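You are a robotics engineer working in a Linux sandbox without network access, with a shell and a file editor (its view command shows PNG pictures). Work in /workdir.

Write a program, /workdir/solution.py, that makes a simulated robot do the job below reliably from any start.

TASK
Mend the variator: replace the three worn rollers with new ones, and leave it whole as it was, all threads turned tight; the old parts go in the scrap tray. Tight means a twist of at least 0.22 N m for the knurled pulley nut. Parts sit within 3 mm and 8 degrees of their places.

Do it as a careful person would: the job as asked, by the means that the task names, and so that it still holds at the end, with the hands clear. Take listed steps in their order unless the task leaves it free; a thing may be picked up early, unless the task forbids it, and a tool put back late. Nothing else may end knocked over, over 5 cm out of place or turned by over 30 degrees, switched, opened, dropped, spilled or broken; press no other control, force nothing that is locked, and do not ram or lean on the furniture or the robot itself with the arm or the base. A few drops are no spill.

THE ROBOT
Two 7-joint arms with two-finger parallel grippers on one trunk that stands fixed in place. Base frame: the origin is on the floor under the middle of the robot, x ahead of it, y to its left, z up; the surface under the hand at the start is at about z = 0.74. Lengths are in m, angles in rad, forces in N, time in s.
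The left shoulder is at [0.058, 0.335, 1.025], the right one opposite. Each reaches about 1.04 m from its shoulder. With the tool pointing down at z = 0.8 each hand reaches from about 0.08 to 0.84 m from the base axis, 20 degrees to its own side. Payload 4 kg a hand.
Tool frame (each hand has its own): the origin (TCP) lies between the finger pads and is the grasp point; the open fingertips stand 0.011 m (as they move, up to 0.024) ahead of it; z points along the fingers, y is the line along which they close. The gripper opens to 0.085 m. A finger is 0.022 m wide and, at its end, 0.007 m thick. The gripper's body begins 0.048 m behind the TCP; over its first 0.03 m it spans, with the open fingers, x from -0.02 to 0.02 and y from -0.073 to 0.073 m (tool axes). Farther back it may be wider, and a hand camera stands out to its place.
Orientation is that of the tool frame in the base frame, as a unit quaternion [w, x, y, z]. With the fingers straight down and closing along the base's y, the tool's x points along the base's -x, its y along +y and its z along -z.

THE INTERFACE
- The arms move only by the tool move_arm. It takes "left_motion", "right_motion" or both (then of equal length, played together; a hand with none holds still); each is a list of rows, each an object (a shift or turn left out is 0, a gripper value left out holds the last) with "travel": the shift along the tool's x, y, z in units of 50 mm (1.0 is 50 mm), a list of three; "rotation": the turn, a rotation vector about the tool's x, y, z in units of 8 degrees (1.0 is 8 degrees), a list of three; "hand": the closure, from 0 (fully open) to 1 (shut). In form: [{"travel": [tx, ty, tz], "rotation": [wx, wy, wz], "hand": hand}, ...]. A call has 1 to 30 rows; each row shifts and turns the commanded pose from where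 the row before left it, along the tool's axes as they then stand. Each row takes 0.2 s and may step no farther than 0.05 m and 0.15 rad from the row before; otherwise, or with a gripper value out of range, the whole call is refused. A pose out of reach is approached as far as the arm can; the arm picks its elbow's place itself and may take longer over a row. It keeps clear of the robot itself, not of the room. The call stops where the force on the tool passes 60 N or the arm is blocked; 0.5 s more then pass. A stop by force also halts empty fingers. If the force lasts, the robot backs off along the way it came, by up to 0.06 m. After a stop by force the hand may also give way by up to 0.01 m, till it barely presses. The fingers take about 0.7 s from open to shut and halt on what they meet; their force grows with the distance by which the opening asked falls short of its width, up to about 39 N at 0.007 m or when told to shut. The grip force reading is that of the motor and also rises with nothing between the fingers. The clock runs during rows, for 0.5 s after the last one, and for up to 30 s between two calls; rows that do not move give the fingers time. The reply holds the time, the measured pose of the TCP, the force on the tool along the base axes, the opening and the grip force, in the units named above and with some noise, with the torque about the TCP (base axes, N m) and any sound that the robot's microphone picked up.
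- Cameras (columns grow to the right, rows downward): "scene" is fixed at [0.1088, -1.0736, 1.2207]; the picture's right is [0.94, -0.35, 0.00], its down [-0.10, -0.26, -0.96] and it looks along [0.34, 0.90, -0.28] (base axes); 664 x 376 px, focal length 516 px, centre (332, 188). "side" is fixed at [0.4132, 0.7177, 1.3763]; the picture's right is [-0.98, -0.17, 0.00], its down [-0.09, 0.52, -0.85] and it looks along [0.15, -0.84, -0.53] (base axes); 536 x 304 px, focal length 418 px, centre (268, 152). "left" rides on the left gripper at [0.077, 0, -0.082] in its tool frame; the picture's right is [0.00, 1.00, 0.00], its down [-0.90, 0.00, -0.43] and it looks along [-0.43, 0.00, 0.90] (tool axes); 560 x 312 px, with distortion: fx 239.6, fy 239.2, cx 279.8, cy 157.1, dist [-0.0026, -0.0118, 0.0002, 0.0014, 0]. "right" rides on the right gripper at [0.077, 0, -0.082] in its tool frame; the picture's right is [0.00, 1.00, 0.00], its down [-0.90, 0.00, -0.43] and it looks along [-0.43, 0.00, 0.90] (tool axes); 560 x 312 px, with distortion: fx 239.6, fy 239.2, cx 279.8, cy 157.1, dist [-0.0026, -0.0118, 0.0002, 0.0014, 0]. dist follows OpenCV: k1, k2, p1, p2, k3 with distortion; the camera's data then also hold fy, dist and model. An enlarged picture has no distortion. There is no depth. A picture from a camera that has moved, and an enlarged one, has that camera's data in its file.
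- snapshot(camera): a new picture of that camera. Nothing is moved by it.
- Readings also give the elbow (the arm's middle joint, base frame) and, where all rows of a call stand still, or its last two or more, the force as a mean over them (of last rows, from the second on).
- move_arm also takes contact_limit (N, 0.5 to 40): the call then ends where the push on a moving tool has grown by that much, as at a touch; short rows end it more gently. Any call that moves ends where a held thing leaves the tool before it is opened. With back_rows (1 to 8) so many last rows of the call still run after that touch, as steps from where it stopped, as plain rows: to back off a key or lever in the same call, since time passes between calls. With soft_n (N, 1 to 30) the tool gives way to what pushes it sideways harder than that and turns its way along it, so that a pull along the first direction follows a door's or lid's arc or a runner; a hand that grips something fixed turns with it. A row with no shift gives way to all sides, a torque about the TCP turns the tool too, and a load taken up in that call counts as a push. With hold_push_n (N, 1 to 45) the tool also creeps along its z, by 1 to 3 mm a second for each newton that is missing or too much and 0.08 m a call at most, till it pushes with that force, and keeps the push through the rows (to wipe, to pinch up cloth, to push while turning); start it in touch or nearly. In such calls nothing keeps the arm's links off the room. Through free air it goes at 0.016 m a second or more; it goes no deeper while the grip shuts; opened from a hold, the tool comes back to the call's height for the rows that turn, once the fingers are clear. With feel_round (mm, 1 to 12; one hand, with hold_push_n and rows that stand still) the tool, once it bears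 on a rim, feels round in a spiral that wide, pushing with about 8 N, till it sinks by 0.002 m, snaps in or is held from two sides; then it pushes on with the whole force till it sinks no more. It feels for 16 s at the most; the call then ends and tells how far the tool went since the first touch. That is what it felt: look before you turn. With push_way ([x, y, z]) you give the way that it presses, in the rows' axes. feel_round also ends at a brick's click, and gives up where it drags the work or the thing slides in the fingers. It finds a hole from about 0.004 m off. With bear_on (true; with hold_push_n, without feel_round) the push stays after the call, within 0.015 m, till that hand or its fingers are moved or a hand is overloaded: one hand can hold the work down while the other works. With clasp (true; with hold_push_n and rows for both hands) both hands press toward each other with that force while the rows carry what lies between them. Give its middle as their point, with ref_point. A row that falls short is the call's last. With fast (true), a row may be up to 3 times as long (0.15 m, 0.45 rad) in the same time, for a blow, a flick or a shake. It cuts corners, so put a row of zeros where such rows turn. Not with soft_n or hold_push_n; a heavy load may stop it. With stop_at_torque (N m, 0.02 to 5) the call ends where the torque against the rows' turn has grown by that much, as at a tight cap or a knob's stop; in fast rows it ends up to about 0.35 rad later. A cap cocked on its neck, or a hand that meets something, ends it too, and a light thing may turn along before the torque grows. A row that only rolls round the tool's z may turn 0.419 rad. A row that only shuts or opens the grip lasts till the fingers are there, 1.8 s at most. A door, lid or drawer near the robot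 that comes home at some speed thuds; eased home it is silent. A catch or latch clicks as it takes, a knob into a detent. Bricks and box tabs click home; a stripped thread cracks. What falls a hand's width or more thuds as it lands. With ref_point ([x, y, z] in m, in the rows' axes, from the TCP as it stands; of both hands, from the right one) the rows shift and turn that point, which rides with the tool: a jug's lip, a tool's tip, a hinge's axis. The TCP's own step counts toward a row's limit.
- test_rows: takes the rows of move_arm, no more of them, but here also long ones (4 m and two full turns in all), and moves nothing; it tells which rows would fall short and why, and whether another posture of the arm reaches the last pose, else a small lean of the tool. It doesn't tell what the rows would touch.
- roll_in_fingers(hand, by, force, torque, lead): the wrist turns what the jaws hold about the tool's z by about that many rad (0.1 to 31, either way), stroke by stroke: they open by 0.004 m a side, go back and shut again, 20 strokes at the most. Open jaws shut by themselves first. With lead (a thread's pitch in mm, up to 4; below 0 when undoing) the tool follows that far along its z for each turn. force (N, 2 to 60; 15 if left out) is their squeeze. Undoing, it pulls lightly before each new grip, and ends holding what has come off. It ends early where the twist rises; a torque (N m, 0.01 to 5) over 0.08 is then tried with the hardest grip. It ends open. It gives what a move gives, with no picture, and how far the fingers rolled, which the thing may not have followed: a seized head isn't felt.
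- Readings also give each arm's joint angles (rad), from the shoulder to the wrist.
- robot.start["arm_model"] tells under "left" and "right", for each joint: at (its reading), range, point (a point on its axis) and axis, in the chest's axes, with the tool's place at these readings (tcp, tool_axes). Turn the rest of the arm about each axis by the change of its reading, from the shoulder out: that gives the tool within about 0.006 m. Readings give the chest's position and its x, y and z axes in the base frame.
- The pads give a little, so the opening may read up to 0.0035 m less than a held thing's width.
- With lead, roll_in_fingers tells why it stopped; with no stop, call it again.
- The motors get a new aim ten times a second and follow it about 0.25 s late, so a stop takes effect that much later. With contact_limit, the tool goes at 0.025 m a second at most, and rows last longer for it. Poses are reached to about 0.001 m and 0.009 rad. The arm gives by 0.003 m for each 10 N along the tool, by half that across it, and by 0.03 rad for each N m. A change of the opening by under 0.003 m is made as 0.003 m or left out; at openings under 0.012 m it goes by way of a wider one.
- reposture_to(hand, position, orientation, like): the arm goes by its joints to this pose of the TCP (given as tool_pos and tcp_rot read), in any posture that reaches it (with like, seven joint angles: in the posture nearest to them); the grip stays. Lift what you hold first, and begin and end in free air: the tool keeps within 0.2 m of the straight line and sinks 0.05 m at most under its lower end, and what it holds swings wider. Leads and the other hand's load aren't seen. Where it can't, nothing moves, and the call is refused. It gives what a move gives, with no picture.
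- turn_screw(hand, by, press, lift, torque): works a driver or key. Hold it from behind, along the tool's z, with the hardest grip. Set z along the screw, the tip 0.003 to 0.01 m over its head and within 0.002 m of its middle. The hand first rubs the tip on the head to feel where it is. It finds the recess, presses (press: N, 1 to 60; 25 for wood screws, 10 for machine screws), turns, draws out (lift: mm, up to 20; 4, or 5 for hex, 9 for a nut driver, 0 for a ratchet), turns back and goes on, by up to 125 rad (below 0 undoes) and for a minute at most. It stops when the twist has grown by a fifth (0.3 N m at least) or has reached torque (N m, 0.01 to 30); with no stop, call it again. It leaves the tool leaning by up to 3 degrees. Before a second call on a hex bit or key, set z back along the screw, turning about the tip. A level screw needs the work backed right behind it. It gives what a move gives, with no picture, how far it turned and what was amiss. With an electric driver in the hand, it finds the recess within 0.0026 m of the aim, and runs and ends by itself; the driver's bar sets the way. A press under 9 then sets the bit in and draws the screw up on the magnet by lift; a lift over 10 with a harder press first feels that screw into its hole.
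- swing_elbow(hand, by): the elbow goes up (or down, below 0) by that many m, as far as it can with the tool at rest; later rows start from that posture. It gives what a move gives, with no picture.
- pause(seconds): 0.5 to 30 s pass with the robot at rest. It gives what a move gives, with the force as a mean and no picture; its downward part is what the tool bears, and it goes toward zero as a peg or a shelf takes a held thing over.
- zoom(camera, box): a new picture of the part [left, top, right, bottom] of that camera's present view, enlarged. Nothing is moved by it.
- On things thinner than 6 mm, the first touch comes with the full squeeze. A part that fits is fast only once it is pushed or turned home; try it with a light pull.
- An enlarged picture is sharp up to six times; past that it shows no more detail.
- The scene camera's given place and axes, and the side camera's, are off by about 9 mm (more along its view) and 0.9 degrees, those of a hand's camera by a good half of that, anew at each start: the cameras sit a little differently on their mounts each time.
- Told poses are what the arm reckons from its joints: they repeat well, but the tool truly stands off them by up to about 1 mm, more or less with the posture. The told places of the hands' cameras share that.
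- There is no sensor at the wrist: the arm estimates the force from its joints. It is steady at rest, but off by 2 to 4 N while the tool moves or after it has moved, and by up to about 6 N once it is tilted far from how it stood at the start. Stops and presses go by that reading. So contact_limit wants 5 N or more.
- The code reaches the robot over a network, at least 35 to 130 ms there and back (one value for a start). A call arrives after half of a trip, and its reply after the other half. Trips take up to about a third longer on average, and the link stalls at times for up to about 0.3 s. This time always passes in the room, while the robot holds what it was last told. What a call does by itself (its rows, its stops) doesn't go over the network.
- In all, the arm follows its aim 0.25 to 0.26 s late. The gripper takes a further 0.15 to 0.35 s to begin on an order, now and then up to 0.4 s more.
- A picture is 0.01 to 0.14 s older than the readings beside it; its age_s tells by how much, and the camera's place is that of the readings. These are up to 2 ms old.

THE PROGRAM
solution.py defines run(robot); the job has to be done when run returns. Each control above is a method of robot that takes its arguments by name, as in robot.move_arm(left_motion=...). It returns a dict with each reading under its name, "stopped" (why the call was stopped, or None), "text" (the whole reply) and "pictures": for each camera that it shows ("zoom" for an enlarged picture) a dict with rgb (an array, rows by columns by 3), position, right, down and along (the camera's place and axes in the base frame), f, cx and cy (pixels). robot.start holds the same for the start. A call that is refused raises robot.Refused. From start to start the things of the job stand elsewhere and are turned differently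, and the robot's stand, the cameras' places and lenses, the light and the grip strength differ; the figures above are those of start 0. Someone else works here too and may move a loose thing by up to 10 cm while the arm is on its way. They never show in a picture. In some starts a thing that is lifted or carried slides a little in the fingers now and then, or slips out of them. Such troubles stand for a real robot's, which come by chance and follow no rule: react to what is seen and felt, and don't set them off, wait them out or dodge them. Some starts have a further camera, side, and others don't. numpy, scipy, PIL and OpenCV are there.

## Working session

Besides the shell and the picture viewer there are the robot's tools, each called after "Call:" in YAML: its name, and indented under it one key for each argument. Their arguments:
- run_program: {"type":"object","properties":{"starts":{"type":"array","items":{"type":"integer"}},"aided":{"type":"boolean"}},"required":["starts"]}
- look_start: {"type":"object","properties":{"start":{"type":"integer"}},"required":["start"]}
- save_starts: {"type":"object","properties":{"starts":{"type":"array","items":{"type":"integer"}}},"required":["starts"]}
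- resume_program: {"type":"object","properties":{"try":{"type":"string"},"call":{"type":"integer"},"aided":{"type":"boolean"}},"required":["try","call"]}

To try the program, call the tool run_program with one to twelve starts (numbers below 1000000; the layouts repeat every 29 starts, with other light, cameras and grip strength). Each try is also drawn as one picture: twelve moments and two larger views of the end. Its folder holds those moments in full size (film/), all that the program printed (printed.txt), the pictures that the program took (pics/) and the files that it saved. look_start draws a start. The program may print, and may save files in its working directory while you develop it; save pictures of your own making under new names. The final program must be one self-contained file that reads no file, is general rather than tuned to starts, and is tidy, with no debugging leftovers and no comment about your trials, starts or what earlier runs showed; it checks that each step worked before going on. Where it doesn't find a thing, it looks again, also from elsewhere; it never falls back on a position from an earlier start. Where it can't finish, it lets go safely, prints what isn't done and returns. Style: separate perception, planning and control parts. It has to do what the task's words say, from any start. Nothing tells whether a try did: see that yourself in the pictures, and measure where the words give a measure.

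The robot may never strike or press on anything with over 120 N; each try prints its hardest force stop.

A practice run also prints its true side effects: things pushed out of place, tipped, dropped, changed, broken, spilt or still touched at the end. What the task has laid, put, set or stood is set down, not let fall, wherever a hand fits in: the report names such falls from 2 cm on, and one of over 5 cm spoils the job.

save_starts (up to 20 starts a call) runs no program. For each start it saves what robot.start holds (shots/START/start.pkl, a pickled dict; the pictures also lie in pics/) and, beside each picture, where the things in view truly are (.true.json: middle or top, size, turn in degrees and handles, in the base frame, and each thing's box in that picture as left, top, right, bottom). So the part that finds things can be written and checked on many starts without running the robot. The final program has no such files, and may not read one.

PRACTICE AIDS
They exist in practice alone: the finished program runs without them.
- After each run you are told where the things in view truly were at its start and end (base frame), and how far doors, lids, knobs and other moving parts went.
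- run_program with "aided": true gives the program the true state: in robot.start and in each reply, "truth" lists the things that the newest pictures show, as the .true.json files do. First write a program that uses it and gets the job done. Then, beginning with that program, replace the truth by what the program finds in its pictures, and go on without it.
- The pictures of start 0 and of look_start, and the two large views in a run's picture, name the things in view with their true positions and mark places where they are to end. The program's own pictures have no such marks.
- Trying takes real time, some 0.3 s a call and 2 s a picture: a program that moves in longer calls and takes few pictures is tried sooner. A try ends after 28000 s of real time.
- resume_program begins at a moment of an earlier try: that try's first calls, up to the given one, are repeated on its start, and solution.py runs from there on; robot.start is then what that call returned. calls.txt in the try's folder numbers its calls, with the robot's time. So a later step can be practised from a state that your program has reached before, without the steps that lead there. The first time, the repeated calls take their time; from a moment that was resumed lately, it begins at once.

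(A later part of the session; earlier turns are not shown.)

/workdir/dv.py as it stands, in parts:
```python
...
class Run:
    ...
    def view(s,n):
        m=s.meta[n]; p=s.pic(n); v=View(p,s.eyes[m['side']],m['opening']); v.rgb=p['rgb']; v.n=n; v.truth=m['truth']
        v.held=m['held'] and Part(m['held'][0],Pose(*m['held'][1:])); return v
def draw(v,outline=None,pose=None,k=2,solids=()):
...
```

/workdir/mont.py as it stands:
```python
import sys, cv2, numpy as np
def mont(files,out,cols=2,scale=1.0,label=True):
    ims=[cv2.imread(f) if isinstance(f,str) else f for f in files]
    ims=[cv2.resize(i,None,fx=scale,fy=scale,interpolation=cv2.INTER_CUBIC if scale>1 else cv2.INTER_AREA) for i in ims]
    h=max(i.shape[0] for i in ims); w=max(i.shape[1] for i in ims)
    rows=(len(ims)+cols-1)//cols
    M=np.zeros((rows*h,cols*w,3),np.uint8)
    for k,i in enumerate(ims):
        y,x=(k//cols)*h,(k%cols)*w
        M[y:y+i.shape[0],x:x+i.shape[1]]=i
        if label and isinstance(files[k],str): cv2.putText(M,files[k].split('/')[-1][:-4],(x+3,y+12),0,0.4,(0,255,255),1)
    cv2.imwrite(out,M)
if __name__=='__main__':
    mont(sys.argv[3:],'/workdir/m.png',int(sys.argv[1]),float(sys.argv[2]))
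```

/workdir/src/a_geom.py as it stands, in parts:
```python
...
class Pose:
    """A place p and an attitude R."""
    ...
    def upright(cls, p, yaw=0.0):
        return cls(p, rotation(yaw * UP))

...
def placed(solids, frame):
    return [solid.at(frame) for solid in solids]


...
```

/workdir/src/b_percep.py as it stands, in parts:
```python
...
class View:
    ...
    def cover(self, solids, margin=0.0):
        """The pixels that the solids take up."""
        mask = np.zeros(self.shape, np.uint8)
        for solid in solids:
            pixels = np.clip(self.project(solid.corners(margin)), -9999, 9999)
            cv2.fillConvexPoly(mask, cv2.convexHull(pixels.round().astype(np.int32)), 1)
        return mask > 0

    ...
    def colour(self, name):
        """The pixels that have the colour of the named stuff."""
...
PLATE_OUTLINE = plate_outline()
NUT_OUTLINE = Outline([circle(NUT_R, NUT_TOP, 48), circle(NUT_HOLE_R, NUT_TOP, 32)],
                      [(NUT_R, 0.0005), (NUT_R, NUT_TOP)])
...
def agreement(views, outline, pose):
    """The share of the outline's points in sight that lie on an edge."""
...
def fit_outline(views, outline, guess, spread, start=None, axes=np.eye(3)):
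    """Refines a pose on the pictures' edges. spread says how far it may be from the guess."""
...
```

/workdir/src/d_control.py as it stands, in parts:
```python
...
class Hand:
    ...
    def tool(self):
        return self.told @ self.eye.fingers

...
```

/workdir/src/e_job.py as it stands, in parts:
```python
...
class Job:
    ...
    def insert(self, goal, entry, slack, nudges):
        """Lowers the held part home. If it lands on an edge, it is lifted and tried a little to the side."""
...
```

Call:
run_program:
  starts: [0,14,22,23]
  aided: true

```text
start 0: the program ran to its end; ended at 1994 s after 427 calls; force stops 0; side effects: none; picture: runs/013_start0/film.png
truly, at the start (base frame, m): blue roller middle [0.551, 0.081, 0.751], turned 71.0 degrees; blue roller middle [0.798, -0.014, 0.751], turned 172.0 degrees; yellow roller middle [0.66, 0.098, 0.801], turned 90.0 degrees; blue roller middle [0.418, -0.157, 0.751], turned -13.0 degrees; yellow roller middle [0.627, 0.041, 0.801], turned -150.0 degrees; ramp plate middle [0.661, 0.06, 0.822], turned -90.0 degrees; knurled pulley nut middle [0.66, 0.06, 0.838], turned -90.0 degrees; worn roller middle [0.66, 0.022, 0.801], turned -90.0 degrees; worn roller middle [0.627, 0.079, 0.801], turned 150.0 degrees; scrap tray top [0.696, -0.126, 0.744], turned -94.0 degrees; roller cradle middle [0.59, -0.16, 0.745], turned -90.0 degrees; roller cradle middle [0.73, 0.28, 0.745], turned -90.0 degrees; scrap tray middle [0.696, -0.126, 0.754], turned -94.0 degrees; roller cradle middle [0.78, -0.16, 0.745], turned -90.0 degrees
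truly, at the end (base frame, m): blue roller middle [0.694, 0.079, 0.801], turned -150.0 degrees; blue roller middle [0.661, 0.021, 0.801], turned 90.0 degrees; yellow roller middle [0.66, 0.098, 0.801], turned 90.0 degrees; blue roller middle [0.628, 0.079, 0.801], turned -30.0 degrees; yellow roller middle [0.627, 0.041, 0.801], turned -150.0 degrees; ramp plate middle [0.661, 0.06, 0.822], turned -90.0 degrees; knurled pulley nut middle [0.66, 0.06, 0.838], turned 112.0 degrees; worn roller middle [0.692, -0.134, 0.756], turned -45.0 degrees; worn roller middle [0.699, -0.089, 0.756], turned -67.0 degrees; worn roller middle [0.669, -0.121, 0.756], turned 157.0 degrees; scrap tray top [0.697, -0.126, 0.744], turned -94.0 degrees; roller cradle middle [0.73, 0.28, 0.745], turned -90.0 degrees; roller cradle middle [0.59, -0.16, 0.745], turned -90.0 degrees
534s take_off_nut the nut does not come off; 1073s take_off_nut the nut does not come off; 1535s travel the new roller slipped out of the fingers; 1994s END

start 14: the program ran to its end; ended at 1384 s after 629 calls; force stops 0; side effects: none; picture: runs/013_start14/film.png
truly, at the start (base frame, m): blue roller middle [0.625, 0.206, 0.751], turned 128.0 degrees; blue roller middle [0.569, 0.017, 0.751], turned 28.0 degrees; yellow roller middle [0.66, 0.148, 0.801], turned 90.0 degrees; blue roller middle [0.549, 0.089, 0.751], turned 47.0 degrees; yellow roller middle [0.627, 0.091, 0.801], turned -150.0 degrees; ramp plate middle [0.661, 0.11, 0.822], turned -90.0 degrees; knurled pulley nut middle [0.66, 0.11, 0.838], turned -90.0 degrees; worn roller middle [0.627, 0.129, 0.801], turned 150.0 degrees; scrap tray top [0.688, -0.087, 0.744], turned -83.0 degrees; roller cradle middle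 [0.59, -0.11, 0.745], turned -90.0 degrees; scrap tray middle [0.688, -0.087, 0.754], turned -83.0 degrees
truly, at the end (base frame, m): blue roller middle [0.628, 0.129, 0.801], turned -30.0 degrees; yellow roller middle [0.693, 0.091, 0.801], turned -30.0 degrees; blue roller middle [0.66, 0.071, 0.801], turned -90.0 degrees; yellow roller middle [0.66, 0.148, 0.801], turned 90.0 degrees; blue roller middle [0.692, 0.128, 0.801], turned 30.0 degrees; yellow roller middle [0.627, 0.091, 0.801], turned -150.0 degrees; ramp plate middle [0.661, 0.11, 0.822], turned -89.0 degrees; knurled pulley nut middle [0.66, 0.11, 0.838], turned -108.0 degrees; worn roller middle [0.692, -0.103, 0.755], turned -44.0 degrees; worn roller middle [0.67, -0.063, 0.756], turned 0.0 degrees; worn roller middle [0.708, -0.057, 0.755], turned -180.0 degrees; scrap tray top [0.688, -0.087, 0.744], turned -83.0 degrees; roller cradle middle [0.73, 0.33, 0.745], turned -90.0 degrees
476s travel the left arm did not get there (out of reach); 481s travel the left arm did not get there (out of reach); 651s take the plate has been moved; 657s measure the plate is not where it was; 768s insert the plate does not go in; 906s insert the plate does not go in; 1031s insert the plate does not go in; 1384s END

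start 22: the program ran to its end; ended at 327 s after 63 calls; force stops 0; side effects: variator nut is still touched; picture: runs/013_start22/film.png
truly, at the start (base frame, m): blue roller middle [0.746, 0.074, 0.751], turned 163.0 degrees; blue roller middle [0.407, -0.159, 0.749], turned 3.0 degrees; yellow roller middle [0.61, 0.098, 0.801], turned 90.0 degrees; blue roller middle [0.501, 0.161, 0.751], turned 80.0 degrees; yellow roller middle [0.577, 0.041, 0.801], turned -150.0 degrees; ramp plate middle [0.61, 0.06, 0.822], turned -90.0 degrees; knurled pulley nut middle [0.61, 0.06, 0.838], turned -90.0 degrees; worn roller middle [0.61, 0.022, 0.801], turned -90.0 degrees; worn roller middle [0.577, 0.079, 0.801], turned 150.0 degrees; scrap tray top [0.646, -0.166, 0.744], turned -90.0 degrees; roller cradle middle [0.417, -0.062, 0.745], turned -104.0 degrees; scrap tray middle [0.646, -0.166, 0.754], turned -90.0 degrees; roller cradle middle [0.73, -0.16, 0.745], turned -90.0 degrees
truly, at the end (base frame, m): blue roller middle [0.746, 0.074, 0.751], turned 163.0 degrees; blue roller middle [0.407, -0.159, 0.749], turned 3.0 degrees; yellow roller middle [0.61, 0.098, 0.801], turned 90.0 degrees; blue roller middle [0.501, 0.161, 0.751], turned 80.0 degrees; yellow roller middle [0.577, 0.041, 0.801], turned -150.0 degrees; ramp plate middle [0.61, 0.06, 0.822], turned -90.0 degrees; knurled pulley nut middle [0.459, 0.475, 1.007], turned 63.0 degrees; worn roller middle [0.61, 0.022, 0.801], turned -90.0 degrees; worn roller middle [0.577, 0.079, 0.801], turned 150.0 degrees; scrap tray top [0.646, -0.166, 0.744], turned -90.0 degrees; roller cradle middle [0.68, 0.28, 0.745], turned -90.0 degrees
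Not done: the new rollers are not all in; the worn rollers are not all in the tray; the nut is not tight. Reason: there is no free spot for the nut.
296s put_aside there is no free spot for the nut; 296s put_aside there is no free spot for the nut; 296s put_aside there is no free spot for the nut; 296s put_aside there is no free spot for the nut; 296s put_aside there is no free spot for the nut; 296s put_aside there is no free spot for the nut; 296s put_aside there is no free spot for the nut; 327s END

start 23: the program ran to its end; ended at 819 s after 155 calls; force stops 0; side effects: ramp plate is still touched; picture: runs/013_start23/film.png
truly, at the start (base frame, m): blue roller middle [0.763, 0.049, 0.751], turned -88.0 degrees; blue roller middle [0.789, -0.041, 0.751], turned 25.0 degrees; blue roller middle [0.753, -0.134, 0.751], turned 5.0 degrees; yellow roller middle [0.627, -0.059, 0.801], turned -150.0 degrees; ramp plate middle [0.661, -0.04, 0.822], turned -90.0 degrees; knurled pulley nut middle [0.66, -0.04, 0.838], turned -90.0 degrees; worn roller middle [0.66, -0.078, 0.801], turned -90.0 degrees; scrap tray top [0.511, -0.073, 0.744], turned -64.0 degrees; scrap tray middle [0.511, -0.073, 0.754], turned -64.0 degrees; roller cradle middle [0.59, -0.26, 0.745], turned -90.0 degrees; roller cradle middle [0.73, 0.18, 0.745], turned -90.0 degrees
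truly, at the end (base frame, m): blue roller middle [0.763, 0.049, 0.751], turned -88.0 degrees; yellow roller middle [0.693, -0.059, 0.801], turned -30.0 degrees; blue roller middle [0.789, -0.041, 0.751], turned 25.0 degrees; yellow roller middle [0.66, -0.002, 0.801], turned 90.0 degrees; blue roller middle [0.753, -0.134, 0.751], turned 5.0 degrees; yellow roller middle [0.627, -0.059, 0.801], turned -150.0 degrees; ramp plate middle [0.46, -0.476, 1.002], turned -133.0 degrees; knurled pulley nut middle [0.676, -0.192, 0.747], turned -78.0 degrees; worn roller middle [0.66, -0.078, 0.801], turned -90.0 degrees; worn roller middle [0.693, -0.021, 0.801], turned 30.0 degrees; worn roller middle [0.627, -0.021, 0.801], turned 150.0 degrees; scrap tray top [0.511, -0.073, 0.744], turned -64.0 degrees; roller cradle middle [0.59, -0.26, 0.745], turned -90.0 degrees
Not done: the new rollers are not all in; the worn rollers are not all in the tray; the ramp plate is off; the nut is not tight. Reason: the place for the plate is not free.
542s take_off_nut the nut does not come off; 774s put_down the place for the plate is not free; 779s put_down the place for the plate is not free; 784s put_down the place for the plate is not free; 788s put_down the place for the plate is not free; 808s put_down the place for the plate is not free; 812s put_down the place for the plate is not free; 819s END
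```

```bash
cd /workdir && cat > lg.sh <<'E'
#!/bin/bash
# lg.sh run from to [pattern]
awk -v a=$2 -v b=$3 '$1+0>=a && $1+0<=b' runs/$1/log.txt | grep -E "${4:-.}" | sed -E 's/ zaxis\[[^]]*\]//g; s/ \([0-9.]+s\)//; s/  +/ /g; s/ left//; s/0\.([0-9]{3})/.\1/g' | cut -c1-${W:-170}
E
chmod +x lg.sh; ./lg.sh 013_start0 0 1300 "sight_fingers|calibrate \[|spin |nut_on_stud|>>|arrive" | head -70
```

```text
 26.6 #13 calibrate [V5, V7, V9, V11, V13] [P(.6714,.0552,.7289|y1.0), P(.6638,.0662,.7248|y1.0), P(.6539,.0565,.7266|y1.0), P(.6611,.0675,.7266|y0.9), P(.6669,.0561,.725
 29.3 #15 sight_fingers V15 -> P(-.0007,-.0000,.0016|y0.0) 
 44.8 #28 nut_on_stud V28 P(.6605,.0599,.8295|y0.1) -> P(.6605,.0599,.8301|y0.1) agree 0.82 TRUE err_mm [ 0.5 -0.1 -0.9] yaw -90.0 tilt 0
 46.9 #31 nut_on_stud V31 P(.6605,.0599,.8295|y0.1) -> P(.6605,.0599,.8303|y0.1) agree 0.91 TRUE err_mm [ 0.5 -0.1 -0.7] yaw -90.0 tilt 0
 49.4 #32 arrive P(.6599,.0602,.8565|y-24.2) errs [ 0.2 -0.1 0.6]
 112.2 #33 >> roll_in_fingers ['fingers rolled: -12.392', 'strokes: 5']
 112.2 #33 spin -18 1.0000 -> at P(.6601,.0599,.8598|y145.7) tw5.90/6.11 o.0476 F[0.5, -1.4, 1.2]
 119.9 #37 nut_on_stud V37 P(.6605,.0599,.8295|y0.1) -> P(.6605,.0599,.8320|y0.1) agree 0.97 TRUE err_mm [ 0.5 -0.1 -1. ] yaw -102.0 tilt 0
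 124.0 #39 arrive P(.6599,.0602,.8583|y-24.4) errs [-0.1 -0.4 0.8] [-0. 0.1 -0.5]
 187.5 #40 >> roll_in_fingers ['fingers rolled: -12.392', 'strokes: 5']
 187.5 #40 spin -18 1.0000 -> at P(.6602,.0594,.8614|y145.7) tw5.90/6.12 o.0496 F[-0.1, -0.3, 0.0]
 195.3 #44 nut_on_stud V44 P(.6605,.0599,.8295|y0.1) -> P(.6605,.0599,.8348|y0.1) agree 0.95 TRUE err_mm [ 0.5 -0.1 -1.2] yaw -102.0 tilt 0
 197.8 #45 arrive P(.6599,.0602,.8611|y-25.0) errs [ 0. 0.2 -0.4]
 260.7 #46 >> roll_in_fingers ['fingers rolled: -12.392', 'strokes: 5']
 260.7 #46 spin -18 1.0000 -> at P(.6607,.0595,.8647|y145.1) tw5.89/6.10 o.0496 F[-0.3, -1.7, 0.7]
 268.4 #50 nut_on_stud V50 P(.6605,.0599,.8295|y0.1) -> P(.6605,.0599,.8373|y0.1) agree 0.94 TRUE err_mm [ 0.5 -0.1 -0.7] yaw -103.0 tilt 0
 272.2 #52 arrive P(.6599,.0602,.8635|y-24.7) errs [0.4 0.5 1. ] [-0.1 0.1 0.2]
 348.1 #53 >> roll_in_fingers ['fingers rolled: -12.392', 'strokes: 5']
 348.1 #53 spin -18 1.0000 -> at P(.6603,.0595,.8668|y145.2) tw5.89/6.11 o.0500 F[0.5, -1.2, 0.3]
 356.3 #57 nut_on_stud V57 P(.6605,.0599,.8295|y0.1) -> P(.6605,.0599,.8374|y0.1) agree 0.93 TRUE err_mm [ 0.5 -0.1 -0.6] yaw 77.0 tilt 0
 363.3 #61 arrive P(.6599,.0602,.8637|y-24.5) errs [ 0.3 -0.1 -0.2] [-0.8 -0.5 -0.3] [0.7 0.4 0.4] [ 0.1 -0.1 -0.3]
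 439.9 #62 >> roll_in_fingers ['fingers rolled: -12.392', 'strokes: 5']
 439.9 #62 spin -18 1.0000 -> at P(.6622,.0583,.8671|y145.4) tw5.90/6.11 o.0500 F[0.0, -0.7, 0.0]
 448.2 #66 nut_on_stud V66 P(.6605,.0599,.8295|y0.1) -> P(.6605,.0599,.8374|y0.1) agree 0.97 TRUE err_mm [ 0.5 -0.1 -0.6] yaw 78.0 tilt 0
 455.2 #70 arrive P(.6599,.0602,.8637|y-24.5) errs [-0. -0.4 0.7] [-0.2 0.5 0. ] [-0.1 -0.4 -0.4] [ 0. -0.2 0.5]
 532.1 #71 >> roll_in_fingers ['fingers rolled: -12.392', 'strokes: 5']
 532.1 #71 spin -18 1.0000 -> at P(.6608,.0594,.8656|y145.6) tw5.89/6.11 o.0496 F[0.6, 0.7, 0.6]
 540.0 #75 nut_on_stud V75 P(.6605,.0599,.8295|y0.1) -> P(.6605,.0599,.8373|y0.1) agree 0.68 TRUE err_mm [ 0.5 -0.1 -0.7] yaw 78.0 tilt 0
 543.8 #77 arrive P(.6599,.0602,.8636|y-24.4) errs [-0.4 0.1 0.2] [0.2 0. 0.2]
 620.1 #78 >> roll_in_fingers ['fingers rolled: -12.392', 'strokes: 5']
 620.1 #78 spin -18 1.0000 -> at P(.6614,.0589,.8670|y145.6) tw5.90/6.11 o.0500 F[1.3, -0.9, 0.7]
 627.8 #82 nut_on_stud V82 P(.6605,.0599,.8295|y0.1) -> P(.6605,.0599,.8373|y0.1) agree 0.99 TRUE err_mm [ 0.5 -0.1 -0.7] yaw 77.0 tilt 0
 633.2 #85 arrive P(.6599,.0602,.8635|y-24.6) errs [-0.4 -0. -0.3] [ 0.5 -0. 0.2] [ 0.1 -0.2 0.3]
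 709.7 #86 >> roll_in_fingers ['fingers rolled: -12.392', 'strokes: 5']
 709.7 #86 spin -18 1.0000 -> at P(.6607,.0594,.8673|y145.0) tw5.89/6.10 o.0500 F[0.2, 0.2, 0.4]
 717.5 #90 nut_on_stud V90 P(.6605,.0599,.8295|y0.1) -> P(.6605,.0599,.8376|y0.1) agree 0.89 TRUE err_mm [ 0.5 -0.1 -0.4] yaw 77.0 tilt 0
 723.0 #93 arrive P(.6599,.0602,.8639|y-24.2) errs [-0.8 0. 0.2] [ 0.8 -0.1 -0.4] [-0.1 0.1 0.1]
 799.0 #94 >> roll_in_fingers ['fingers rolled: -12.392', 'strokes: 5']
 799.0 #94 spin -18 1.0000 -> at P(.6618,.0586,.8669|y145.4) tw5.90/6.11 o.0500 F[0.3, -0.4, 1.3]
 807.2 #98 nut_on_stud V98 P(.6605,.0599,.8295|y0.1) -> P(.6605,.0599,.8374|y0.1) agree 0.94 TRUE err_mm [ 0.5 -0.1 -0.6] yaw 78.0 tilt 0
 814.2 #102 arrive P(.6599,.0602,.8637|y-24.4) errs [-0.7 0.2 0.6] [ 0.8 0.1 -0.4] [-0.3 0.2 -0.5] [-0.3 0.1 0.9]
 891.1 #103 >> roll_in_fingers ['fingers rolled: -12.392', 'strokes: 5']
 891.1 #103 spin -18 1.0000 -> at P(.6598,.0602,.8655|y145.1) tw5.89/6.10 o.0496 F[0.2, -0.3, 0.8]
 899.3 #107 nut_on_stud V107 P(.6605,.0599,.8295|y0.1) -> P(.6605,.0599,.8372|y0.1) agree 0.99 TRUE err_mm [ 0.5 -0.1 -0.8] yaw 78.0 tilt 0
 906.5 #111 arrive P(.6599,.0602,.8635|y-24.7) errs [0.3 0.2 0.5] [ 0. -0.3 -0.1] [-0.4 -0. -0.1] [0.3 0.3 0.4]
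 983.7 #112 >> roll_in_fingers ['fingers rolled: -12.392', 'strokes: 5']
 983.7 #112 spin -18 1.0000 -> at P(.6607,.0594,.8666|y145.0) tw5.89/6.10 o.0500 F[0.5, -0.5, 0.7]
 991.4 #116 nut_on_stud V116 P(.6605,.0599,.8295|y0.1) -> P(.6605,.0599,.8377|y0.1) agree 0.93 TRUE err_mm [ 0.5 -0.1 -0.3] yaw 77.0 tilt 0
 995.3 #118 arrive P(.6599,.0602,.8639|y-24.6) errs [-0.6 -0.1 0.1] [-0.1 -0.1 0.3]
1071.3 #119 >> roll_in_fingers ['fingers rolled: -12.392', 'strokes: 5']
1071.3 #119 spin -18 1.0000 -> at P(.6589,.0606,.8662|y145.4) tw5.89/6.11 o.0496 F[1.7, -0.9, 0.6]
1079.0 #123 nut_on_stud V123 P(.6605,.0599,.8295|y0.1) -> P(.6605,.0599,.8373|y0.1) agree 0.99 TRUE err_mm [ 0.5 -0.1 -0.7] yaw 78.0 tilt 0
1086.0 #127 arrive P(.6599,.0602,.8636|y-24.3) errs [-0.2 0.3 0.8] [ 0.8 0.6 -0.4] [-0.6 -0.5 -0. ] [ 0.4 -0.1 0.3]
1162.3 #128 >> roll_in_fingers ['fingers rolled: -12.392', 'strokes: 5']
1162.3 #128 spin -18 1.0000 -> at P(.6605,.0598,.8663|y145.3) tw5.90/6.11 o.0496 F[0.1, -0.6, 0.6]
1170.0 #132 nut_on_stud V132 P(.6605,.0599,.8295|y0.1) -> P(.6605,.0599,.8374|y0.1) agree 0.95 TRUE err_mm [ 0.5 -0.1 -0.6] yaw 78.0 tilt 0
1173.8 #134 arrive P(.6599,.0602,.8637|y-24.4) errs [-0. 0.8 0.1] [ 0.1 0.2 -0.1]
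1249.9 #135 >> roll_in_fingers ['fingers rolled: -12.392', 'strokes: 5']
1249.9 #135 spin -18 1.0000 -> at P(.6582,.0611,.8665|y145.7) tw5.90/6.11 o.0500 F[-0.8, -1.1, 0.9]
1257.6 #139 nut_on_stud V139 P(.6605,.0599,.8295|y0.1) -> P(.6605,.0599,.8375|y0.1) agree 0.95 TRUE err_mm [ 0.5 -0.1 -0.5] yaw 77.0 tilt 0
1263.0 #142 arrive P(.6599,.0602,.8638|y-24.4) errs [ 0.1 0.5 -0.4] [-0. -0.4 0.5] [-0.2 0.2 -0.1]
```

```bash
cd /workdir && W=150 ./lg.sh 013_start0 1380 2000 "take_|seat_|start_nut|tighten|TROUBLE|>>|arrive|touch|held|slot_cont|spin |nut_on| grip" | sed -E 's/P\([^)]*\)//g' | sed -n 1,140p
```

```text
1384.2 #155 locate_held nut: V155 ->  TRUE err_mm [-0.9 0.3 -1.9] yaw 153.0 tilt 0
1388.5 #157 touch  -> False err_mm [-0.1 0.1 -4.1] F[-0.6, -0.3, 5.1]
1392.3 #159 take_off_plate 
1397.9 #162 arrive  errs [ 0.1 -0. -0.7]
1400.3 #163 touch  .0030 -> False err_mm [ 0.5 -0.2 1.2] F[1.0, -1.1, 1.6]
1402.0 #164 grip plate: .0314 at  tw3.19/3.14 o.0296 F[0.8, -2.3, 1.6]
1405.0 #165 touch  .0040 -> False err_mm [-0.1 -0.6 0.5] F[2.0, 0.1, -2.9]
1408.5 #168 locate_held plate: V168 ->  TRUE err_mm [-0.7 0.3 -1.4] yaw -121.0 tilt 1
1416.9 #173 touch  -> True err_mm [ 1.5 0.1 -4.7] F[0.3, -0.6, -1.7]
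1430.3 #179 slot_contents [V177, V179]  -> [worn roller, sound roller, worn roller, sound roller, worn roller, sound roller] 
1430.3 #179 take_out_roller 0
1437.2 #183 arrive  errs [-0.1 0.2 0.6]
1439.6 #184 touch  .0030 -> False err_mm [-0.2 -0. -0.8] F[2.3, 0.0, -0.6]
1441.4 #185 grip worn roller: .0180 at  tw3.91/4.06 o.0180 F[2.5, -0.3, -0.1]
1449.0 #189 locate_held worn roller: V189 ->  TRUE err_mm [ 0.2 -0. -0.8] yaw -67.0 tilt 14
1453.7 #191 touch  -> False err_mm [ 1.3 -0.6 -4.2] F[-0.9, 0.3, 4.2]
1459.1 #195 take_out_roller 2
1465.8 #199 arrive  errs [-0.2 0.2 1. ]
1468.1 #200 touch  .0030 -> False err_mm [ 0.3 -0.4 -0.2] F[-0.1, -0.2, 0.3]
1469.7 #201 grip worn roller: .0180 at  tw2.90/3.04 o.0180 F[-0.3, -0.2, 0.3]
1476.1 #205 locate_held worn roller: V205 ->  TRUE err_mm [ 1.3 -0.4 -0.7] yaw 158.0 tilt 14
1480.8 #207 touch  -> False err_mm [ 1.4 0.1 -4.4] F[-0.9, 0.3, 4.9]
1486.0 #211 take_out_roller 4
1492.3 #215 arrive  errs [ 0.2 -0.2 -0.7]
1494.6 #216 touch  .0030 -> False err_mm [ 0.3 -0.4 0.7] F[-0.1, -0.5, 0.8]
1496.2 #217 grip worn roller: .0180 at  tw2.03/2.05 o.0180 F[-0.4, -0.4, 1.9]
1501.1 #221 locate_held worn roller: V221 ->  TRUE err_mm [ 0.8 -0.5 -1.2] yaw -45.0 tilt 15
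1505.7 #223 touch  -> False err_mm [ 1.8 -0.4 -3.4] F[-0.3, 0.6, 3.3]
1511.1 #227 take_new_roller 0
1526.9 #238 arrive  errs [-0.2 0.3 -0.6]
1529.3 #239 touch  .0030 -> False err_mm [-0.7 0.2 0.5] F[0.9, 0.0, 0.7]
1530.9 #240 grip new roller: .0180 at  tw1.83/1.70 o.0180 F[-0.4, -0.5, 1.3]
1532.5 #241 seat_roller 0
1534.1 #242 >> move_arm ['stopped in row 5 (left hand): the held thing the tool; the commanded pose is now the measured one']
1535.1 #243 !! TROUBLE travel the new roller slipped out of the fingers
1545.2 #248 slot_contents [V246, V248]  -> [None, sound roller, None, sound roller, None, sound roller] 
1548.5 #250 take_new_roller 0
1564.5 #261 arrive  errs [-0.5 0.3 0.2] [ 0.4 0. -0.3]
1566.9 #262 touch  .0030 -> False err_mm [ 0.7 0.1 -0.5] F[0.8, -1.0, 2.2]
1568.5 #263 grip new roller: .0180 at  tw1.69/1.72 o.0180 F[0.8, -1.0, 2.7]
1570.0 #264 seat_roller 0
1576.4 #267 locate_held new roller: V267 ->  TRUE err_mm [ 0.4 -0.4 -0.6] yaw -150.0 tilt 0
1580.3 #269 arrive  errs [-0.5 -0.2 0.1] [-0.1 0.1 0.4]
1582.9 #270 touch  -> False err_mm [ 0.9 -0.4 -3.1] F[-1.7, 0.0, 5.5]
1586.6 #272 take_new_roller 2
1602.8 #283 arrive  errs [-0.3 0.6 -0.6] [ 0.1 -0.1 0.6]
1605.2 #284 touch  .0030 -> False err_mm [ 0.5 -0.5 -0.3] F[-0.2, -0.1, 0.9]
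1606.9 #285 grip new roller: .0180 at  tw3.62/3.87 o.0180 F[0.1, -0.2, 0.8]
1608.5 #286 seat_roller 2
1611.9 #289 locate_held new roller: V289 ->  TRUE err_mm [-0. -1. -0.5] yaw -30.0 tilt 1
1614.1 #292 locate_held new roller: V292 ->  TRUE err_mm [-0.5 -0.9 0.3] yaw -22.0 tilt 0
1622.3 #297 touch  -> True err_mm [ 0.8 -0.4 -5. ] F[-0.3, -0.6, 0.7]
1625.7 #299 take_new_roller 2
1638.0 #309 arrive  errs [-0.3 0.4 0.4]
1640.3 #310 touch  .0030 -> False err_mm [ 0.2 -0.3 -0.1] F[0.5, -1.8, 0.4]
1642.1 #311 grip new roller: .0180 at  tw2.88/3.14 o.0180 F[0.8, -0.6, 0.1]
1643.7 #312 seat_roller 2
1646.1 #315 locate_held new roller: V315 ->  TRUE err_mm [ 0.8 -0.1 -0.9] yaw -30.0 tilt 0
1653.2 #319 arrive  errs [0.2 0.7 0.2] [ 0.7 -0.8 -0.3] [-0.3 0.3 0.6] [ 0.1 0.4 -0.3]
1658.3 #322 touch  -> False err_mm [-1.1 -0.5 -2.6] F[-3.8, 0.8, 6.1]
1662.1 #324 take_new_roller 4
1678.9 #336 arrive  errs [ 0.1 -0.9 -0.5] [-0.5 0.7 0.7] [ 0.1 -0.2 0.1]
1681.3 #337 touch  .0030 -> False err_mm [-0.1 -0.2 -0.4] F[0.9, -0.6, 1.8]
1683.0 #338 grip new roller: .0180 at  tw3.40/3.55 o.0180 F[0.9, -0.6, 2.2]
1684.6 #339 seat_roller 4
1688.3 #342 locate_held new roller: V342 ->  TRUE err_mm [ 0.1 0.1 -0.9] yaw 90.0 tilt 21
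1693.7 #345 arrive  errs [-0.4 -0.5 0.4] [ 0.3 -0. -0.9] [ 0.2 -0.2 0.4]
1698.8 #348 touch  -> False err_mm [-0.5 0. -2.6] F[-0.4, 0.5, 4.7]
1706.7 #354 slot_contents [V352, V354]  -> [new roller, sound roller, new roller, sound roller, new roller, sound roller] 
1706.7 #354 take_flat plate:
1720.0 #365 arrive  errs [ 0.2 -0.7 -0.2] [-0.1 0.1 0.2]
1722.4 #366 touch  .0030 -> False err_mm [-0.3 -0.1 0.9] F[0.4, -0.2, 1.1]
1724.2 #367 grip plate: .0314 at  tw2.70/2.90 o.0296 F[0.9, -0.4, 0.1]
1725.7 #368 seat_plate 
1729.4 #370 locate_held plate: V370 ->  TRUE err_mm [-0.1 0.2 -1.4] yaw -92.0 tilt 0
1732.6 #372 arrive  errs [0.7 0.3 0.1] [ 0.1 -0.2 -0.4]
1742.9 #377 touch  -> False err_mm [-1.5 0.2 -2.2] F[-4.3, 0.9, 1.4]
1746.7 #380 take_flat nut:
1759.1 #390 arrive  errs [ 0.1 -0.1 0.5]
1761.4 #391 touch  .0030 -> False err_mm [ 0.8 -0.4 0.1] F[0.6, -0.8, 0.9]
1763.7 #392 grip nut: .0336 at  tw2.87/3.14 o.0316 F[0.5, -0.7, 0.9]
1765.3 #393 start_nut 
1767.9 #395 locate_held nut: V395 
1775.0 #399 arrive  errs [ 0.4 -0.4 0.9] [ 0.1 -0.3 0.5] [ 0. 0.8 -0.6] [-0.1 0.1 0.3]
1777.2 #400 touch  -> False err_mm [ 0.9 0.3 -2.4] F[-0.7, -3.2, 2.9]
1779.9 #402 tighten_nut 
1780.9 #404 nut_on_stud V404  ->  agree 0.96 TRUE err_mm [ 0.5 -0.1 -0.5] yaw 132.0 tilt 0
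1784.7 #406 arrive  errs [ 0.8 0.2 -0. ] [-0.2 0.1 -0.2]
1849.7 #407 >> roll_in_fingers ['fingers rolled: 15.359', 'strokes: 6']
1849.7 #407 spin 18 .4000 -> at  tw0.54/0.34 o.0476 F[1.3, 0.2, 0.6]
1857.2 #411 nut_on_stud V411  ->  agree 0.94 TRUE err_mm [ 0.5 -0.1 -0.6] yaw -27.0 tilt 0
1859.7 #412 arrive  errs [-0. -0.1 0.4]
1925.5 #413 >> roll_in_fingers ['fingers rolled: 15.533', 'strokes: 6']
1925.5 #413 spin 18 .4000 -> at  tw0.40/0.18 o.0512 F[0.0, 0.1, 0.4]
1933.5 #417 nut_on_stud V417  ->  agree 0.82 TRUE err_mm [ 0.5 -0.1 -0.9] yaw 162.0 tilt 0
1937.5 #419 arrive  errs [-0.9 -0.1 0.9] [0.1 0.1 0.5]
1983.5 #420 >> roll_in_fingers ['fingers rolled: 7.487', 'strokes: 5', 'stopped: the twist at the wrist rose to the torque asked for']
1983.5 #420 spin 18 .4000 -> the twist at the wrist rose to the torque asked for at  tw2.82/2.79 o.0508 F[0.4, -0.3, 0.1]
1987.8 #424 nut_on_stud V424  ->  agree 0.88 TRUE err_mm [ 0.5 -0.1 -0.7] yaw 112.0 tilt 0
```

```bash
cd /workdir && W=210 ./lg.sh 013_start14 465 482 ; echo; W=150 ./lg.sh 013_start14 630 800 "take_|seat_|start_nut|tighten|TROUBLE|>>|arrive|touch|locate|spot_flat| grip" | sed -E 's/P\([^)]*\)//g' | head -50;  W=150 ./lg.sh 013_start14 1040 1200 "seat_|TROUBLE|>>|arrive|touch|locate|spot_flat| grip" | sed -E 's/P\([^)]*\)//g' | head -20
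```

```text
 466.5 #163 travel P(.3109,-.0008,.9884|y-5.1) at P(.3107,-.0008,.9887|y-5.2) tw4.07/3.98 o.0268 F[-2.3, 0.6, 0.0]
 466.5 #164 note V164 [worn roller] tray P(.6904,-.0877,.7405|y97.2) leaflet [.8793 .1097 .7405] new[.576 .006] new[.556 .082] new[.625 .204] nut[.516 .176] pla[.612 .336] wor[ 0.71 -.058] wor[ .671 -.064]
 466.5 #164 inspect [ 0.86 -0.24 .7405] .3400
 470.2 #165 travel P(.7628,-.1605,.9544|y18.2) at P(.7634,-.1602,.9543|y18.3) tw4.01/3.99 o.0268 F[-1.3, 1.0, -1.9]
 470.2 #166 note V166 [worn roller] tray P(.6904,-.0877,.7405|y97.2) leaflet [.8793 .1097 .7405] new[.576 .006] new[.556 .082] new[.625 .204] nut[.516 .176] pla[.612 .336] wor[ .704 -.053] wor[ .665 -0.06 ]
 470.2 #166 inspect [ 0.7 -0.48 .7405] .3400
 472.5 #167 travel P(.6072,-.3487,.9294|y5.5) at P(.6058,-.3487,.9308|y5.7) tw4.08/3.97 o.0268 F[0.0, -0.4, 0.0]
 472.5 #168 note V168 [worn roller] tray P(.6904,-.0877,.7405|y97.2) leaflet [.8793 .1097 .7405] new[.576 .006] new[.556 .082] new[.625 .204] nut[.516 .176] pla[.612 .336] wor[ .704 -.053] wor[ .665 -0.06 ]
 472.5 #168 inspect [ 0.62 -0.48 .7405] .3400
 473.9 #169 travel P(.5558,-.3721,.9544|y-1.7) at P(.5562,-.3721,.9538|y-1.8) tw4.02/3.98 o.0268 F[-1.1, 0.2, -1.6]
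 473.9 #170 note V170 [worn roller] tray P(.6904,-.0877,.7405|y97.2) leaflet [.8793 .1097 .7405] new[.576 .006] new[.556 .082] new[.625 .204] nut[.516 .176] pla[.612 .336] wor[ .704 -.053] wor[ .665 -0.06 ]
 473.9 #170 inspect [ 0.46 -0.48 .7405] .3400
 475.6 #171 !! TROUBLE travel the arm did not get there (out of reach)
 475.6 #171 recover 
 476.6 #172 straighten at P(.4312,-.3891,.9692|y-11.3) tw4.02/3.97 o.0300 F[2.8, 6.5, -4.1]
 476.6 #172 straighten right at P(.4617,-.4756,1.0249|y91.9) tw5.14/5.09 o.0852 F[1.4, 0.6, 0.1]
 476.6 #172 rest right
 476.6 #172 find_missing 
 476.6 #172 search [.6612 .1096 .7405]
 476.6 #172 inspect [0.62 0.08 .7405] .3400
 480.8 #173 !! TROUBLE travel the arm did not get there (out of reach)
 480.8 #173 recover 
 480.8 #173 straighten at P(.4972,.1194,.9710|y-100.3) tw2.44/2.11 o.0300 F[0.0, 0.9, 0.0]
 480.8 #173 straighten right at P(.4617,-.4756,1.0249|y91.9) tw5.14/5.09 o.0852 F[1.4, 0.6, 0.1]
 480.8 #173 rest right
 480.8 #173 find_missing 
 480.8 #173 search [.6612 .1096 .7405]
 480.8 #173 inspect [0.62 0.08 .7405] .3400
 481.9 #174 travel P(.4982,.1225,.9524|y-99.9) at P(.4982,.1222,.9520|y-100.1) tw2.43/1.96 o.0300 F[-1.6, -0.3, -1.5]
 481.9 #175 note V175 [worn roller] tray P(.6904,-.0877,.7405|y97.2) leaflet [.8793 .1097 .7405] new[0.57 .014] new[0.55 .087] new[0.63 0.21] nut[.516 .176] pla[.612 .336] wor[ .678 -0.07 ] wor[ .717 -.064]
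 481.9 #175 inspect [0.7 0.16 .7405] .3400

 632.0 #266 touch  -> False err_mm [ 0. -0.3 -3.3] F[-3.0, 1.4, 4.5]
 640.5 #272 take_flat plate:
 649.8 #279 locate plate: [V277, V279] .7405 ->  TRUE err_mm [ 1.2 -0.3 1.1] yaw -58.0 tilt 0
 651.1 #281 locate_again plate: V281 
 651.1 #281 !! TROUBLE take the plate has been moved
 651.1 #281 take_flat plate:
 657.0 #287 locate plate: [V285, V287] .7405 
 657.0 #287 !! TROUBLE measure the plate is not where it was
 658.8 #289 spot_flat V289 plate [[ True True True ... False False False]
 658.8 #289 take_flat plate:
 668.1 #295 locate plate: [V293, V295] .7405 ->  TRUE err_mm [ 1.3 -1.1 1.1] yaw -58.0 tilt 0
 670.8 #297 locate_again plate: V297 ->  TRUE err_mm [ 0.9 -0.7 1.1] yaw -58.0 tilt 0
 674.2 #299 arrive  errs [ 0.8 -0.7 0. ] [-0.4 -0.1 -0.1]
 676.5 #300 touch  .0030 -> False err_mm [-0.6 -0.3 0.2] F[-1.2, -0.5, 1.2]
 678.3 #301 grip plate: .0314 at  tw3.25/3.34 o.0295 F[-1.9, -0.2, 1.9]
 679.8 #302 seat_plate 
 683.7 #304 locate_held plate: V304 ->  TRUE err_mm [ 1. -0.5 0.8] yaw -88.0 tilt 0
 685.2 #305 arrive  errs [ 0.1 -0.2 0.7]
 692.5 #309 touch  -> True err_mm [ 0.3 -0.3 -17.6] F[-1.7, 1.4, -0.8]
 698.5 #313 arrive  errs [-0.8 -0.1 0.4] [ 0.4 -0.2 0.1] [ 0. 0.3 -0.2] [ 0.1 -0.1 -0.5]
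 706.0 #317 touch  -> True err_mm [ 0.6 0.2 -18.1] F[-0.9, 0.4, -2.3]
 711.8 #321 arrive  errs [-0.8 0.3 1. ] [ 0.5 0.1 -0.9] [-0.1 -0.5 0.3] [ 0.1 -0.1 -0.8]
 719.3 #325 touch  -> True err_mm [ 0.7 -0. -18. ] F[-2.1, -0.1, -2.0]
 725.2 #329 arrive  errs [-0.7 0. 0.1] [ 0.6 -0.2 0.6] [-0.7 -0.2 -0.4] [0.4 0.4 0.7]
 730.9 #333 touch  -> True err_mm [ 0.4 -0. -32. ] F[-2.6, 1.3, -1.7]
 736.5 #337 arrive  errs [-0.3 0.2 0.7] [ 0.4 -0. -0.4] [ 0.1 -0.5 -0.5] [-0.4 0.4 0.5]
 744.4 #341 touch  -> True err_mm [ 0. -0.5 -11.1] F[-0.5, 0.7, -2.2]
 747.6 #343 arrive  errs [-0.1 0.4 0.7] [0.1 0.2 0. ]
 755.1 #347 touch  -> True err_mm [ 0.6 -0.7 -18.1] F[-0.9, 1.4, -1.5]
 760.9 #351 arrive  errs [-0.3 0.5 0.6] [-0.4 -0.5 0.1] [ 0.5 0.8 -0.3] [-0.6 -0.4 0. ]
 768.4 #355 touch  -> True err_mm [ 1.2 -0. -18.1] F[0.2, 0.7, -3.5]
 768.4 #355 !! TROUBLE insert the plate does not go in
 773.6 #359 locate_held plate: V359 ->  TRUE err_mm [ 0.8 -0.1 1.2] yaw -116.0 tilt 1
 781.9 #364 touch  -> True err_mm [ 0. 0. -5.6] F[-2.8, 1.5, -2.2]
 790.6 #370 take_flat plate:
 799.9 #377 locate plate: [V375, V377] .7405 ->  TRUE err_mm [ 0.9 -0.8 0.9] yaw -115.0 tilt 0
1045.7 #524 touch  -> True err_mm [ 0.6 0. -5. ] F[-1.2, 0.7, -1.5]
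1066.1 #537 locate plate: [V535, V537] .7405 ->  TRUE err_mm [ 0.5 -0.7 1.1] yaw -55.0 tilt 0
1067.9 #539 locate_again plate: V539 ->  TRUE err_mm [ 0. -0.7 1.1] yaw -55.0 tilt 0
1071.3 #541 arrive  errs [ 0.7 0.4 -0.2] [ 0.1 -0. 0.1]
1073.6 #542 touch  .0030 -> False err_mm [-0. -0.4 0.6] F[-1.9, 1.3, -0.4]
1075.4 #543 grip plate: .0314 at  tw3.14/3.13 o.0295 F[-1.4, 0.9, -0.4]
1076.9 #544 seat_plate 
1081.8 #546 locate_held plate: V546 ->  TRUE err_mm [1.1 0.1 1.3] yaw -87.0 tilt 0
1087.3 #550 arrive  errs [-0.1 -0.4 0.3] [ 0.5 -0.1 -0.8] [-0.4 -0.1 0.3] [-0. -0.1 0.2]
1094.9 #554 touch  -> True err_mm [ 0.7 0.2 -18.2] F[-1.0, 0.5, -2.0]
1098.0 #556 arrive  errs [-0.7 0.1 0.9] [ 0.1 0.2 -0.4]
1105.5 #560 touch  -> True err_mm [ 0.1 -0. -18.1] F[-0.9, 1.7, -1.3]
1111.3 #564 arrive  errs [-0.5 0.3 0.9] [-0.7 0.1 -0.1] [ 0.8 -0.5 -0.5] [-0.5 0.2 0. ]
1121.6 #569 touch  -> False err_mm [-0.8 -0.2 -3.2] F[-6.7, 3.6, 5.8]
1133.3 #579 locate nut: [V577, V579] .7405 ->  TRUE err_mm [ 1.8 -0.3 0.3] yaw -68.0 tilt 0
1137.0 #581 locate_again nut: V581 ->  TRUE err_mm [1.2 0.1 0.3] yaw -68.0 tilt 0
1138.8 #582 arrive  errs [ 0.4 0.1 -0.2]
1141.1 #583 touch  .0030 -> False err_mm [ 0. -0. 0.3] F[-1.5, 1.3, -0.2]
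1142.8 #584 grip nut: .0336 at  tw3.22/3.13 o.0340 F[-1.3, 1.8, -0.2]
1147.2 #587 locate_held nut: V587 ->  TRUE err_mm [1. 0.1 1.1] yaw -74.0 tilt 0
```

```bash
cd /workdir && W=250 ./lg.sh 013_start14 395 445 "note|look_in_tray|find_miss" | sed -E 's/tray P.*pla\[[^]]*\]//' | head -12; cat > /tmp/a.py <<'E'
import sys,time; sys.path.insert(0,'/workdir')
from dv import *
r=Run('013_start14'); ims=[]
def tp(v,name,dz):
    t=[t for t in v.truth[name]][0]; return Pose.upright(np.array(t['centre'])-[0,0,dz],np.radians(t['yaw']+90))
for n in (281,285,287):
    v=r.view(n); g=tp(v,'ramp plate',.0085); p=fit_outline([v],PLATE_OUTLINE,g,[.002,.002,.001,0,0,.03]); print(n,agreement([v],PLATE_OUTLINE,p),(p.p-g.p)*1000)
    ims.append(draw(v,PLATE_OUTLINE,p,k=1.2))
r0=Run('013_start0'); v=r0.view(395); g=v.tool@v.held.pose; ims.append(draw(v,NUT_OUTLINE,g,k=1.2))
for n in [n for n in r.meta if 140<n<156][:2]:
    v=r.view(n); v.rgb=v.rgb.copy(); v.rgb[v.colour('worn roller')]=(0,255,0); ims.append(draw(v,k=1.2))
mont(ims,'m.png',3)
E
python3 /tmp/a.py
```

```text
 410.6 #127 look_in_tray 
 412.1 #129 note V129 []  wor[ .669 -.064] wor[ .706 -.058]
 440.3 #146 look_in_tray 
 442.1 #148 note V148 []  wor[ .669 -.064] wor[ .706 -.058]
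 442.1 #148 find_missing 
281 0.7956989247311828 [ 0.0121 -0.9017  0.6394]
285 0.9897959183673469 [ 0.8829 -0.7481  0.9375]
287 1.0 [ 0.7367 -0.5592  1.3822]
```

View /workdir/m.png

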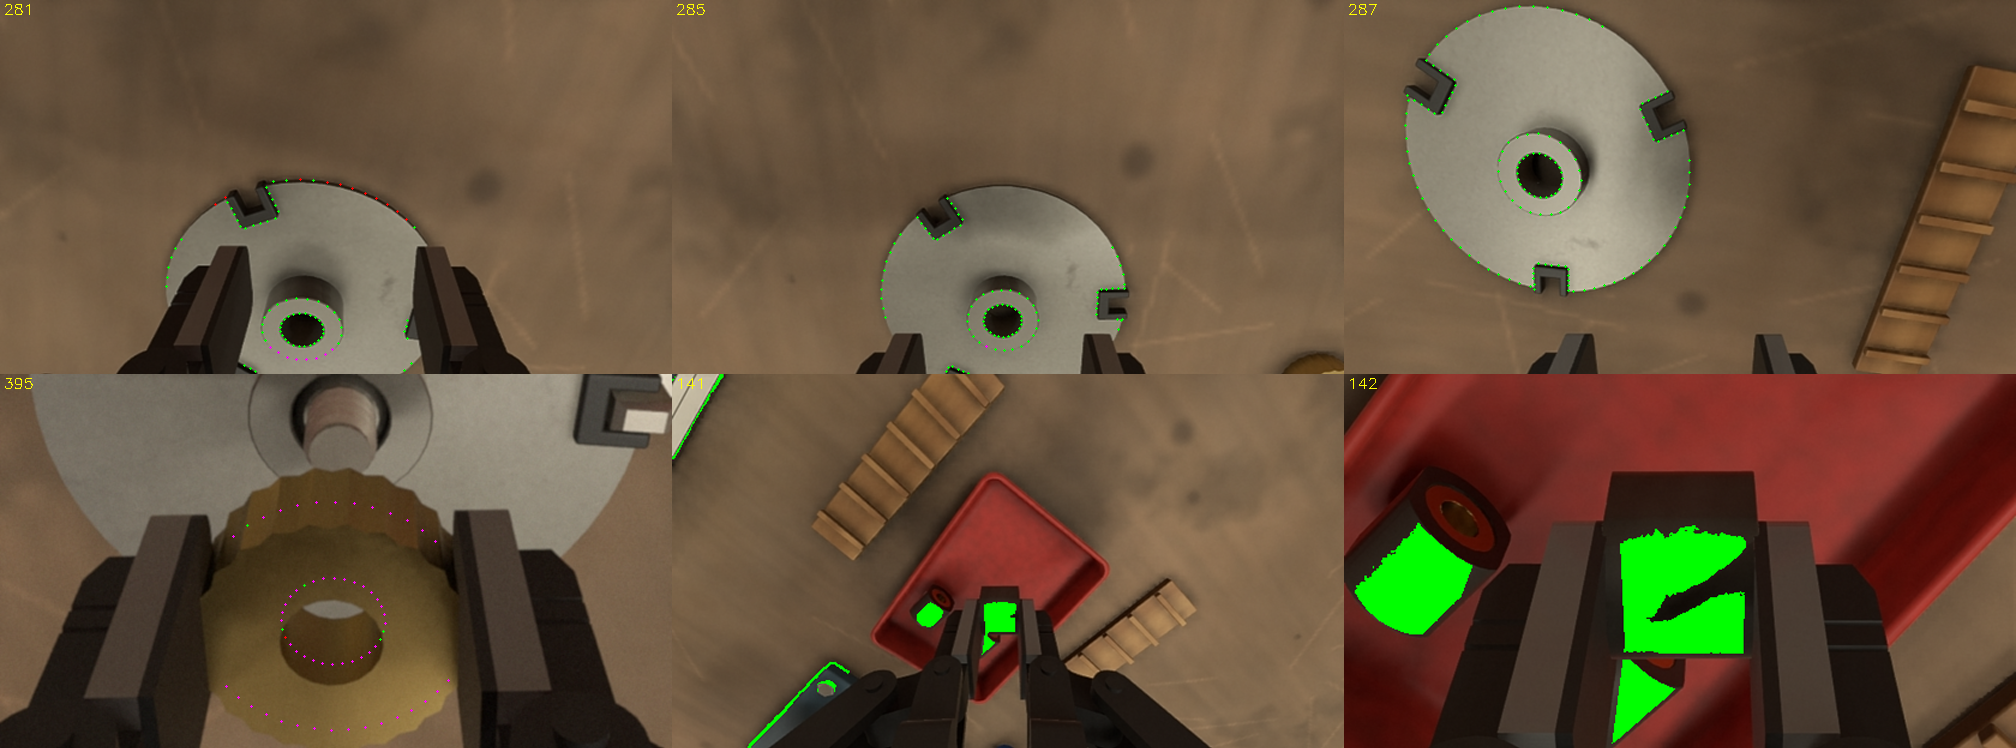

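```bash
cd /workdir && W=250 ./lg.sh 013_start23 765 790 | grep -v "recover\|straighten\|rest " | head -14;  W=250 ./lg.sh 013_start22 28 60 "note|inspect" | tail -4; cat > /tmp/a.py <<'E'
import sys,time; sys.path.insert(0,'/workdir')
from dv import *
ims=[]
def add(r,n,col):
    v=r.view(n); a=draw(v,k=1.2); v.rgb=v.rgb.copy()
    if v.held: v.hand|=v.cover(placed(v.held.solids,v.tool),.004)
    m=v.colour(col); v.rgb[m]=v.rgb[m]//2+np.array([0,100,0],np.uint8); v.rgb[v.hand]//=3; ims.append(draw(v,k=1.2))
r=Run('013_start14'); add(r,148,'worn roller')
r=Run('013_start23'); ns=[n for n in r.meta if r.meta[n]['held'] and r.meta[n]['held'][0]=='plate']; print(ns)
add(r,ns[0],'bench'); add(r,ns[1],'bench')
r=Run('013_start22'); ns=sorted(r.meta); add(r,ns[8],'bench')
for s in (22,23): ims.append(cv2.resize(cv2.imread(f'runs/013_start{s}/map.png')[::-1,::-1],None,fx=1.5,fy=1.5,interpolation=0))
mont(ims,'m.png',3)
E
python3 /tmp/a.py
```

```text
 767.8 #118 touch right P(.6582,-.0409,.8869|y26.0) .0040 -> False err_mm [-0.2 -0.5 0.5] F[0.8, -0.2, -0.7]
 767.8 #118 put_aside right
 767.8 #118 put_down right P(.5004,.1278,.7679|y56.4) bench
 771.6 #119 travel right P(.5004,.1278,.8129|y56.4) at P(.5000,.1275,.8120|y56.2) tw3.27/3.31 o.0296 F[1.8, -1.0, -1.2]
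 771.6 #120 ground_shows V120 bench [0.5 .128 .7391] .0615 -> False 
 771.6 #120 inspect right [0.5 .128 .7391] .3400
 774.0 #121 travel right P(.5073,.1360,.9855|y46.4) at P(.5071,.1355,.9861|y46.7) tw3.13/3.15 o.0296 F[-0.2, 0.6, -0.2]
 774.0 #122 note V122 [] tray P(.5099,-.0743,.7391|y116.9) leaflet [ .8303 -.0403 .7391] new[ .753 -.135] new[.768 0.05 ] new[ .788 -.042] nut[ .676 -.192]
 774.0 #122 !! TROUBLE put_down the place for the plate is not free
 774.0 #122 rest
 774.0 #122 put_aside right
 774.0 #122 put_down right P(.5003,.1278,.7679|y46.7) bench
 776.4 #123 travel right P(.5003,.1278,.8129|y46.7) at P(.4998,.1279,.8127|y46.5) tw3.11/3.14 o.0296 F[1.8, 0.4, 0.2]
 776.4 #124 ground_shows V124 bench [0.5 .128 .7391] .0615 -> False 
 36.3 #21 inspect [0.62 0.24 .7394] .3400
 39.1 #23 note V23 [new roller] tray P(.6465,-.1679,.7394|y89.8) leaflet [.8199 .0699 .7394] new[.501 .161] new[.747 .074]
 39.1 #23 inspect [ 0.46 -0.16 .7394] .3400
 42.3 #25 note V25 [new roller] tray P(.6465,-.1679,.7394|y89.8) leaflet [.8199 .0699 .7394] new[.501 .161] new[.747 .074] new[ .406 -.166]
[120, 122, 124, 126, 128, 130, 132, 134, 136, 138, 140, 142, 144, 146, 148, 150, 152, 154]
```

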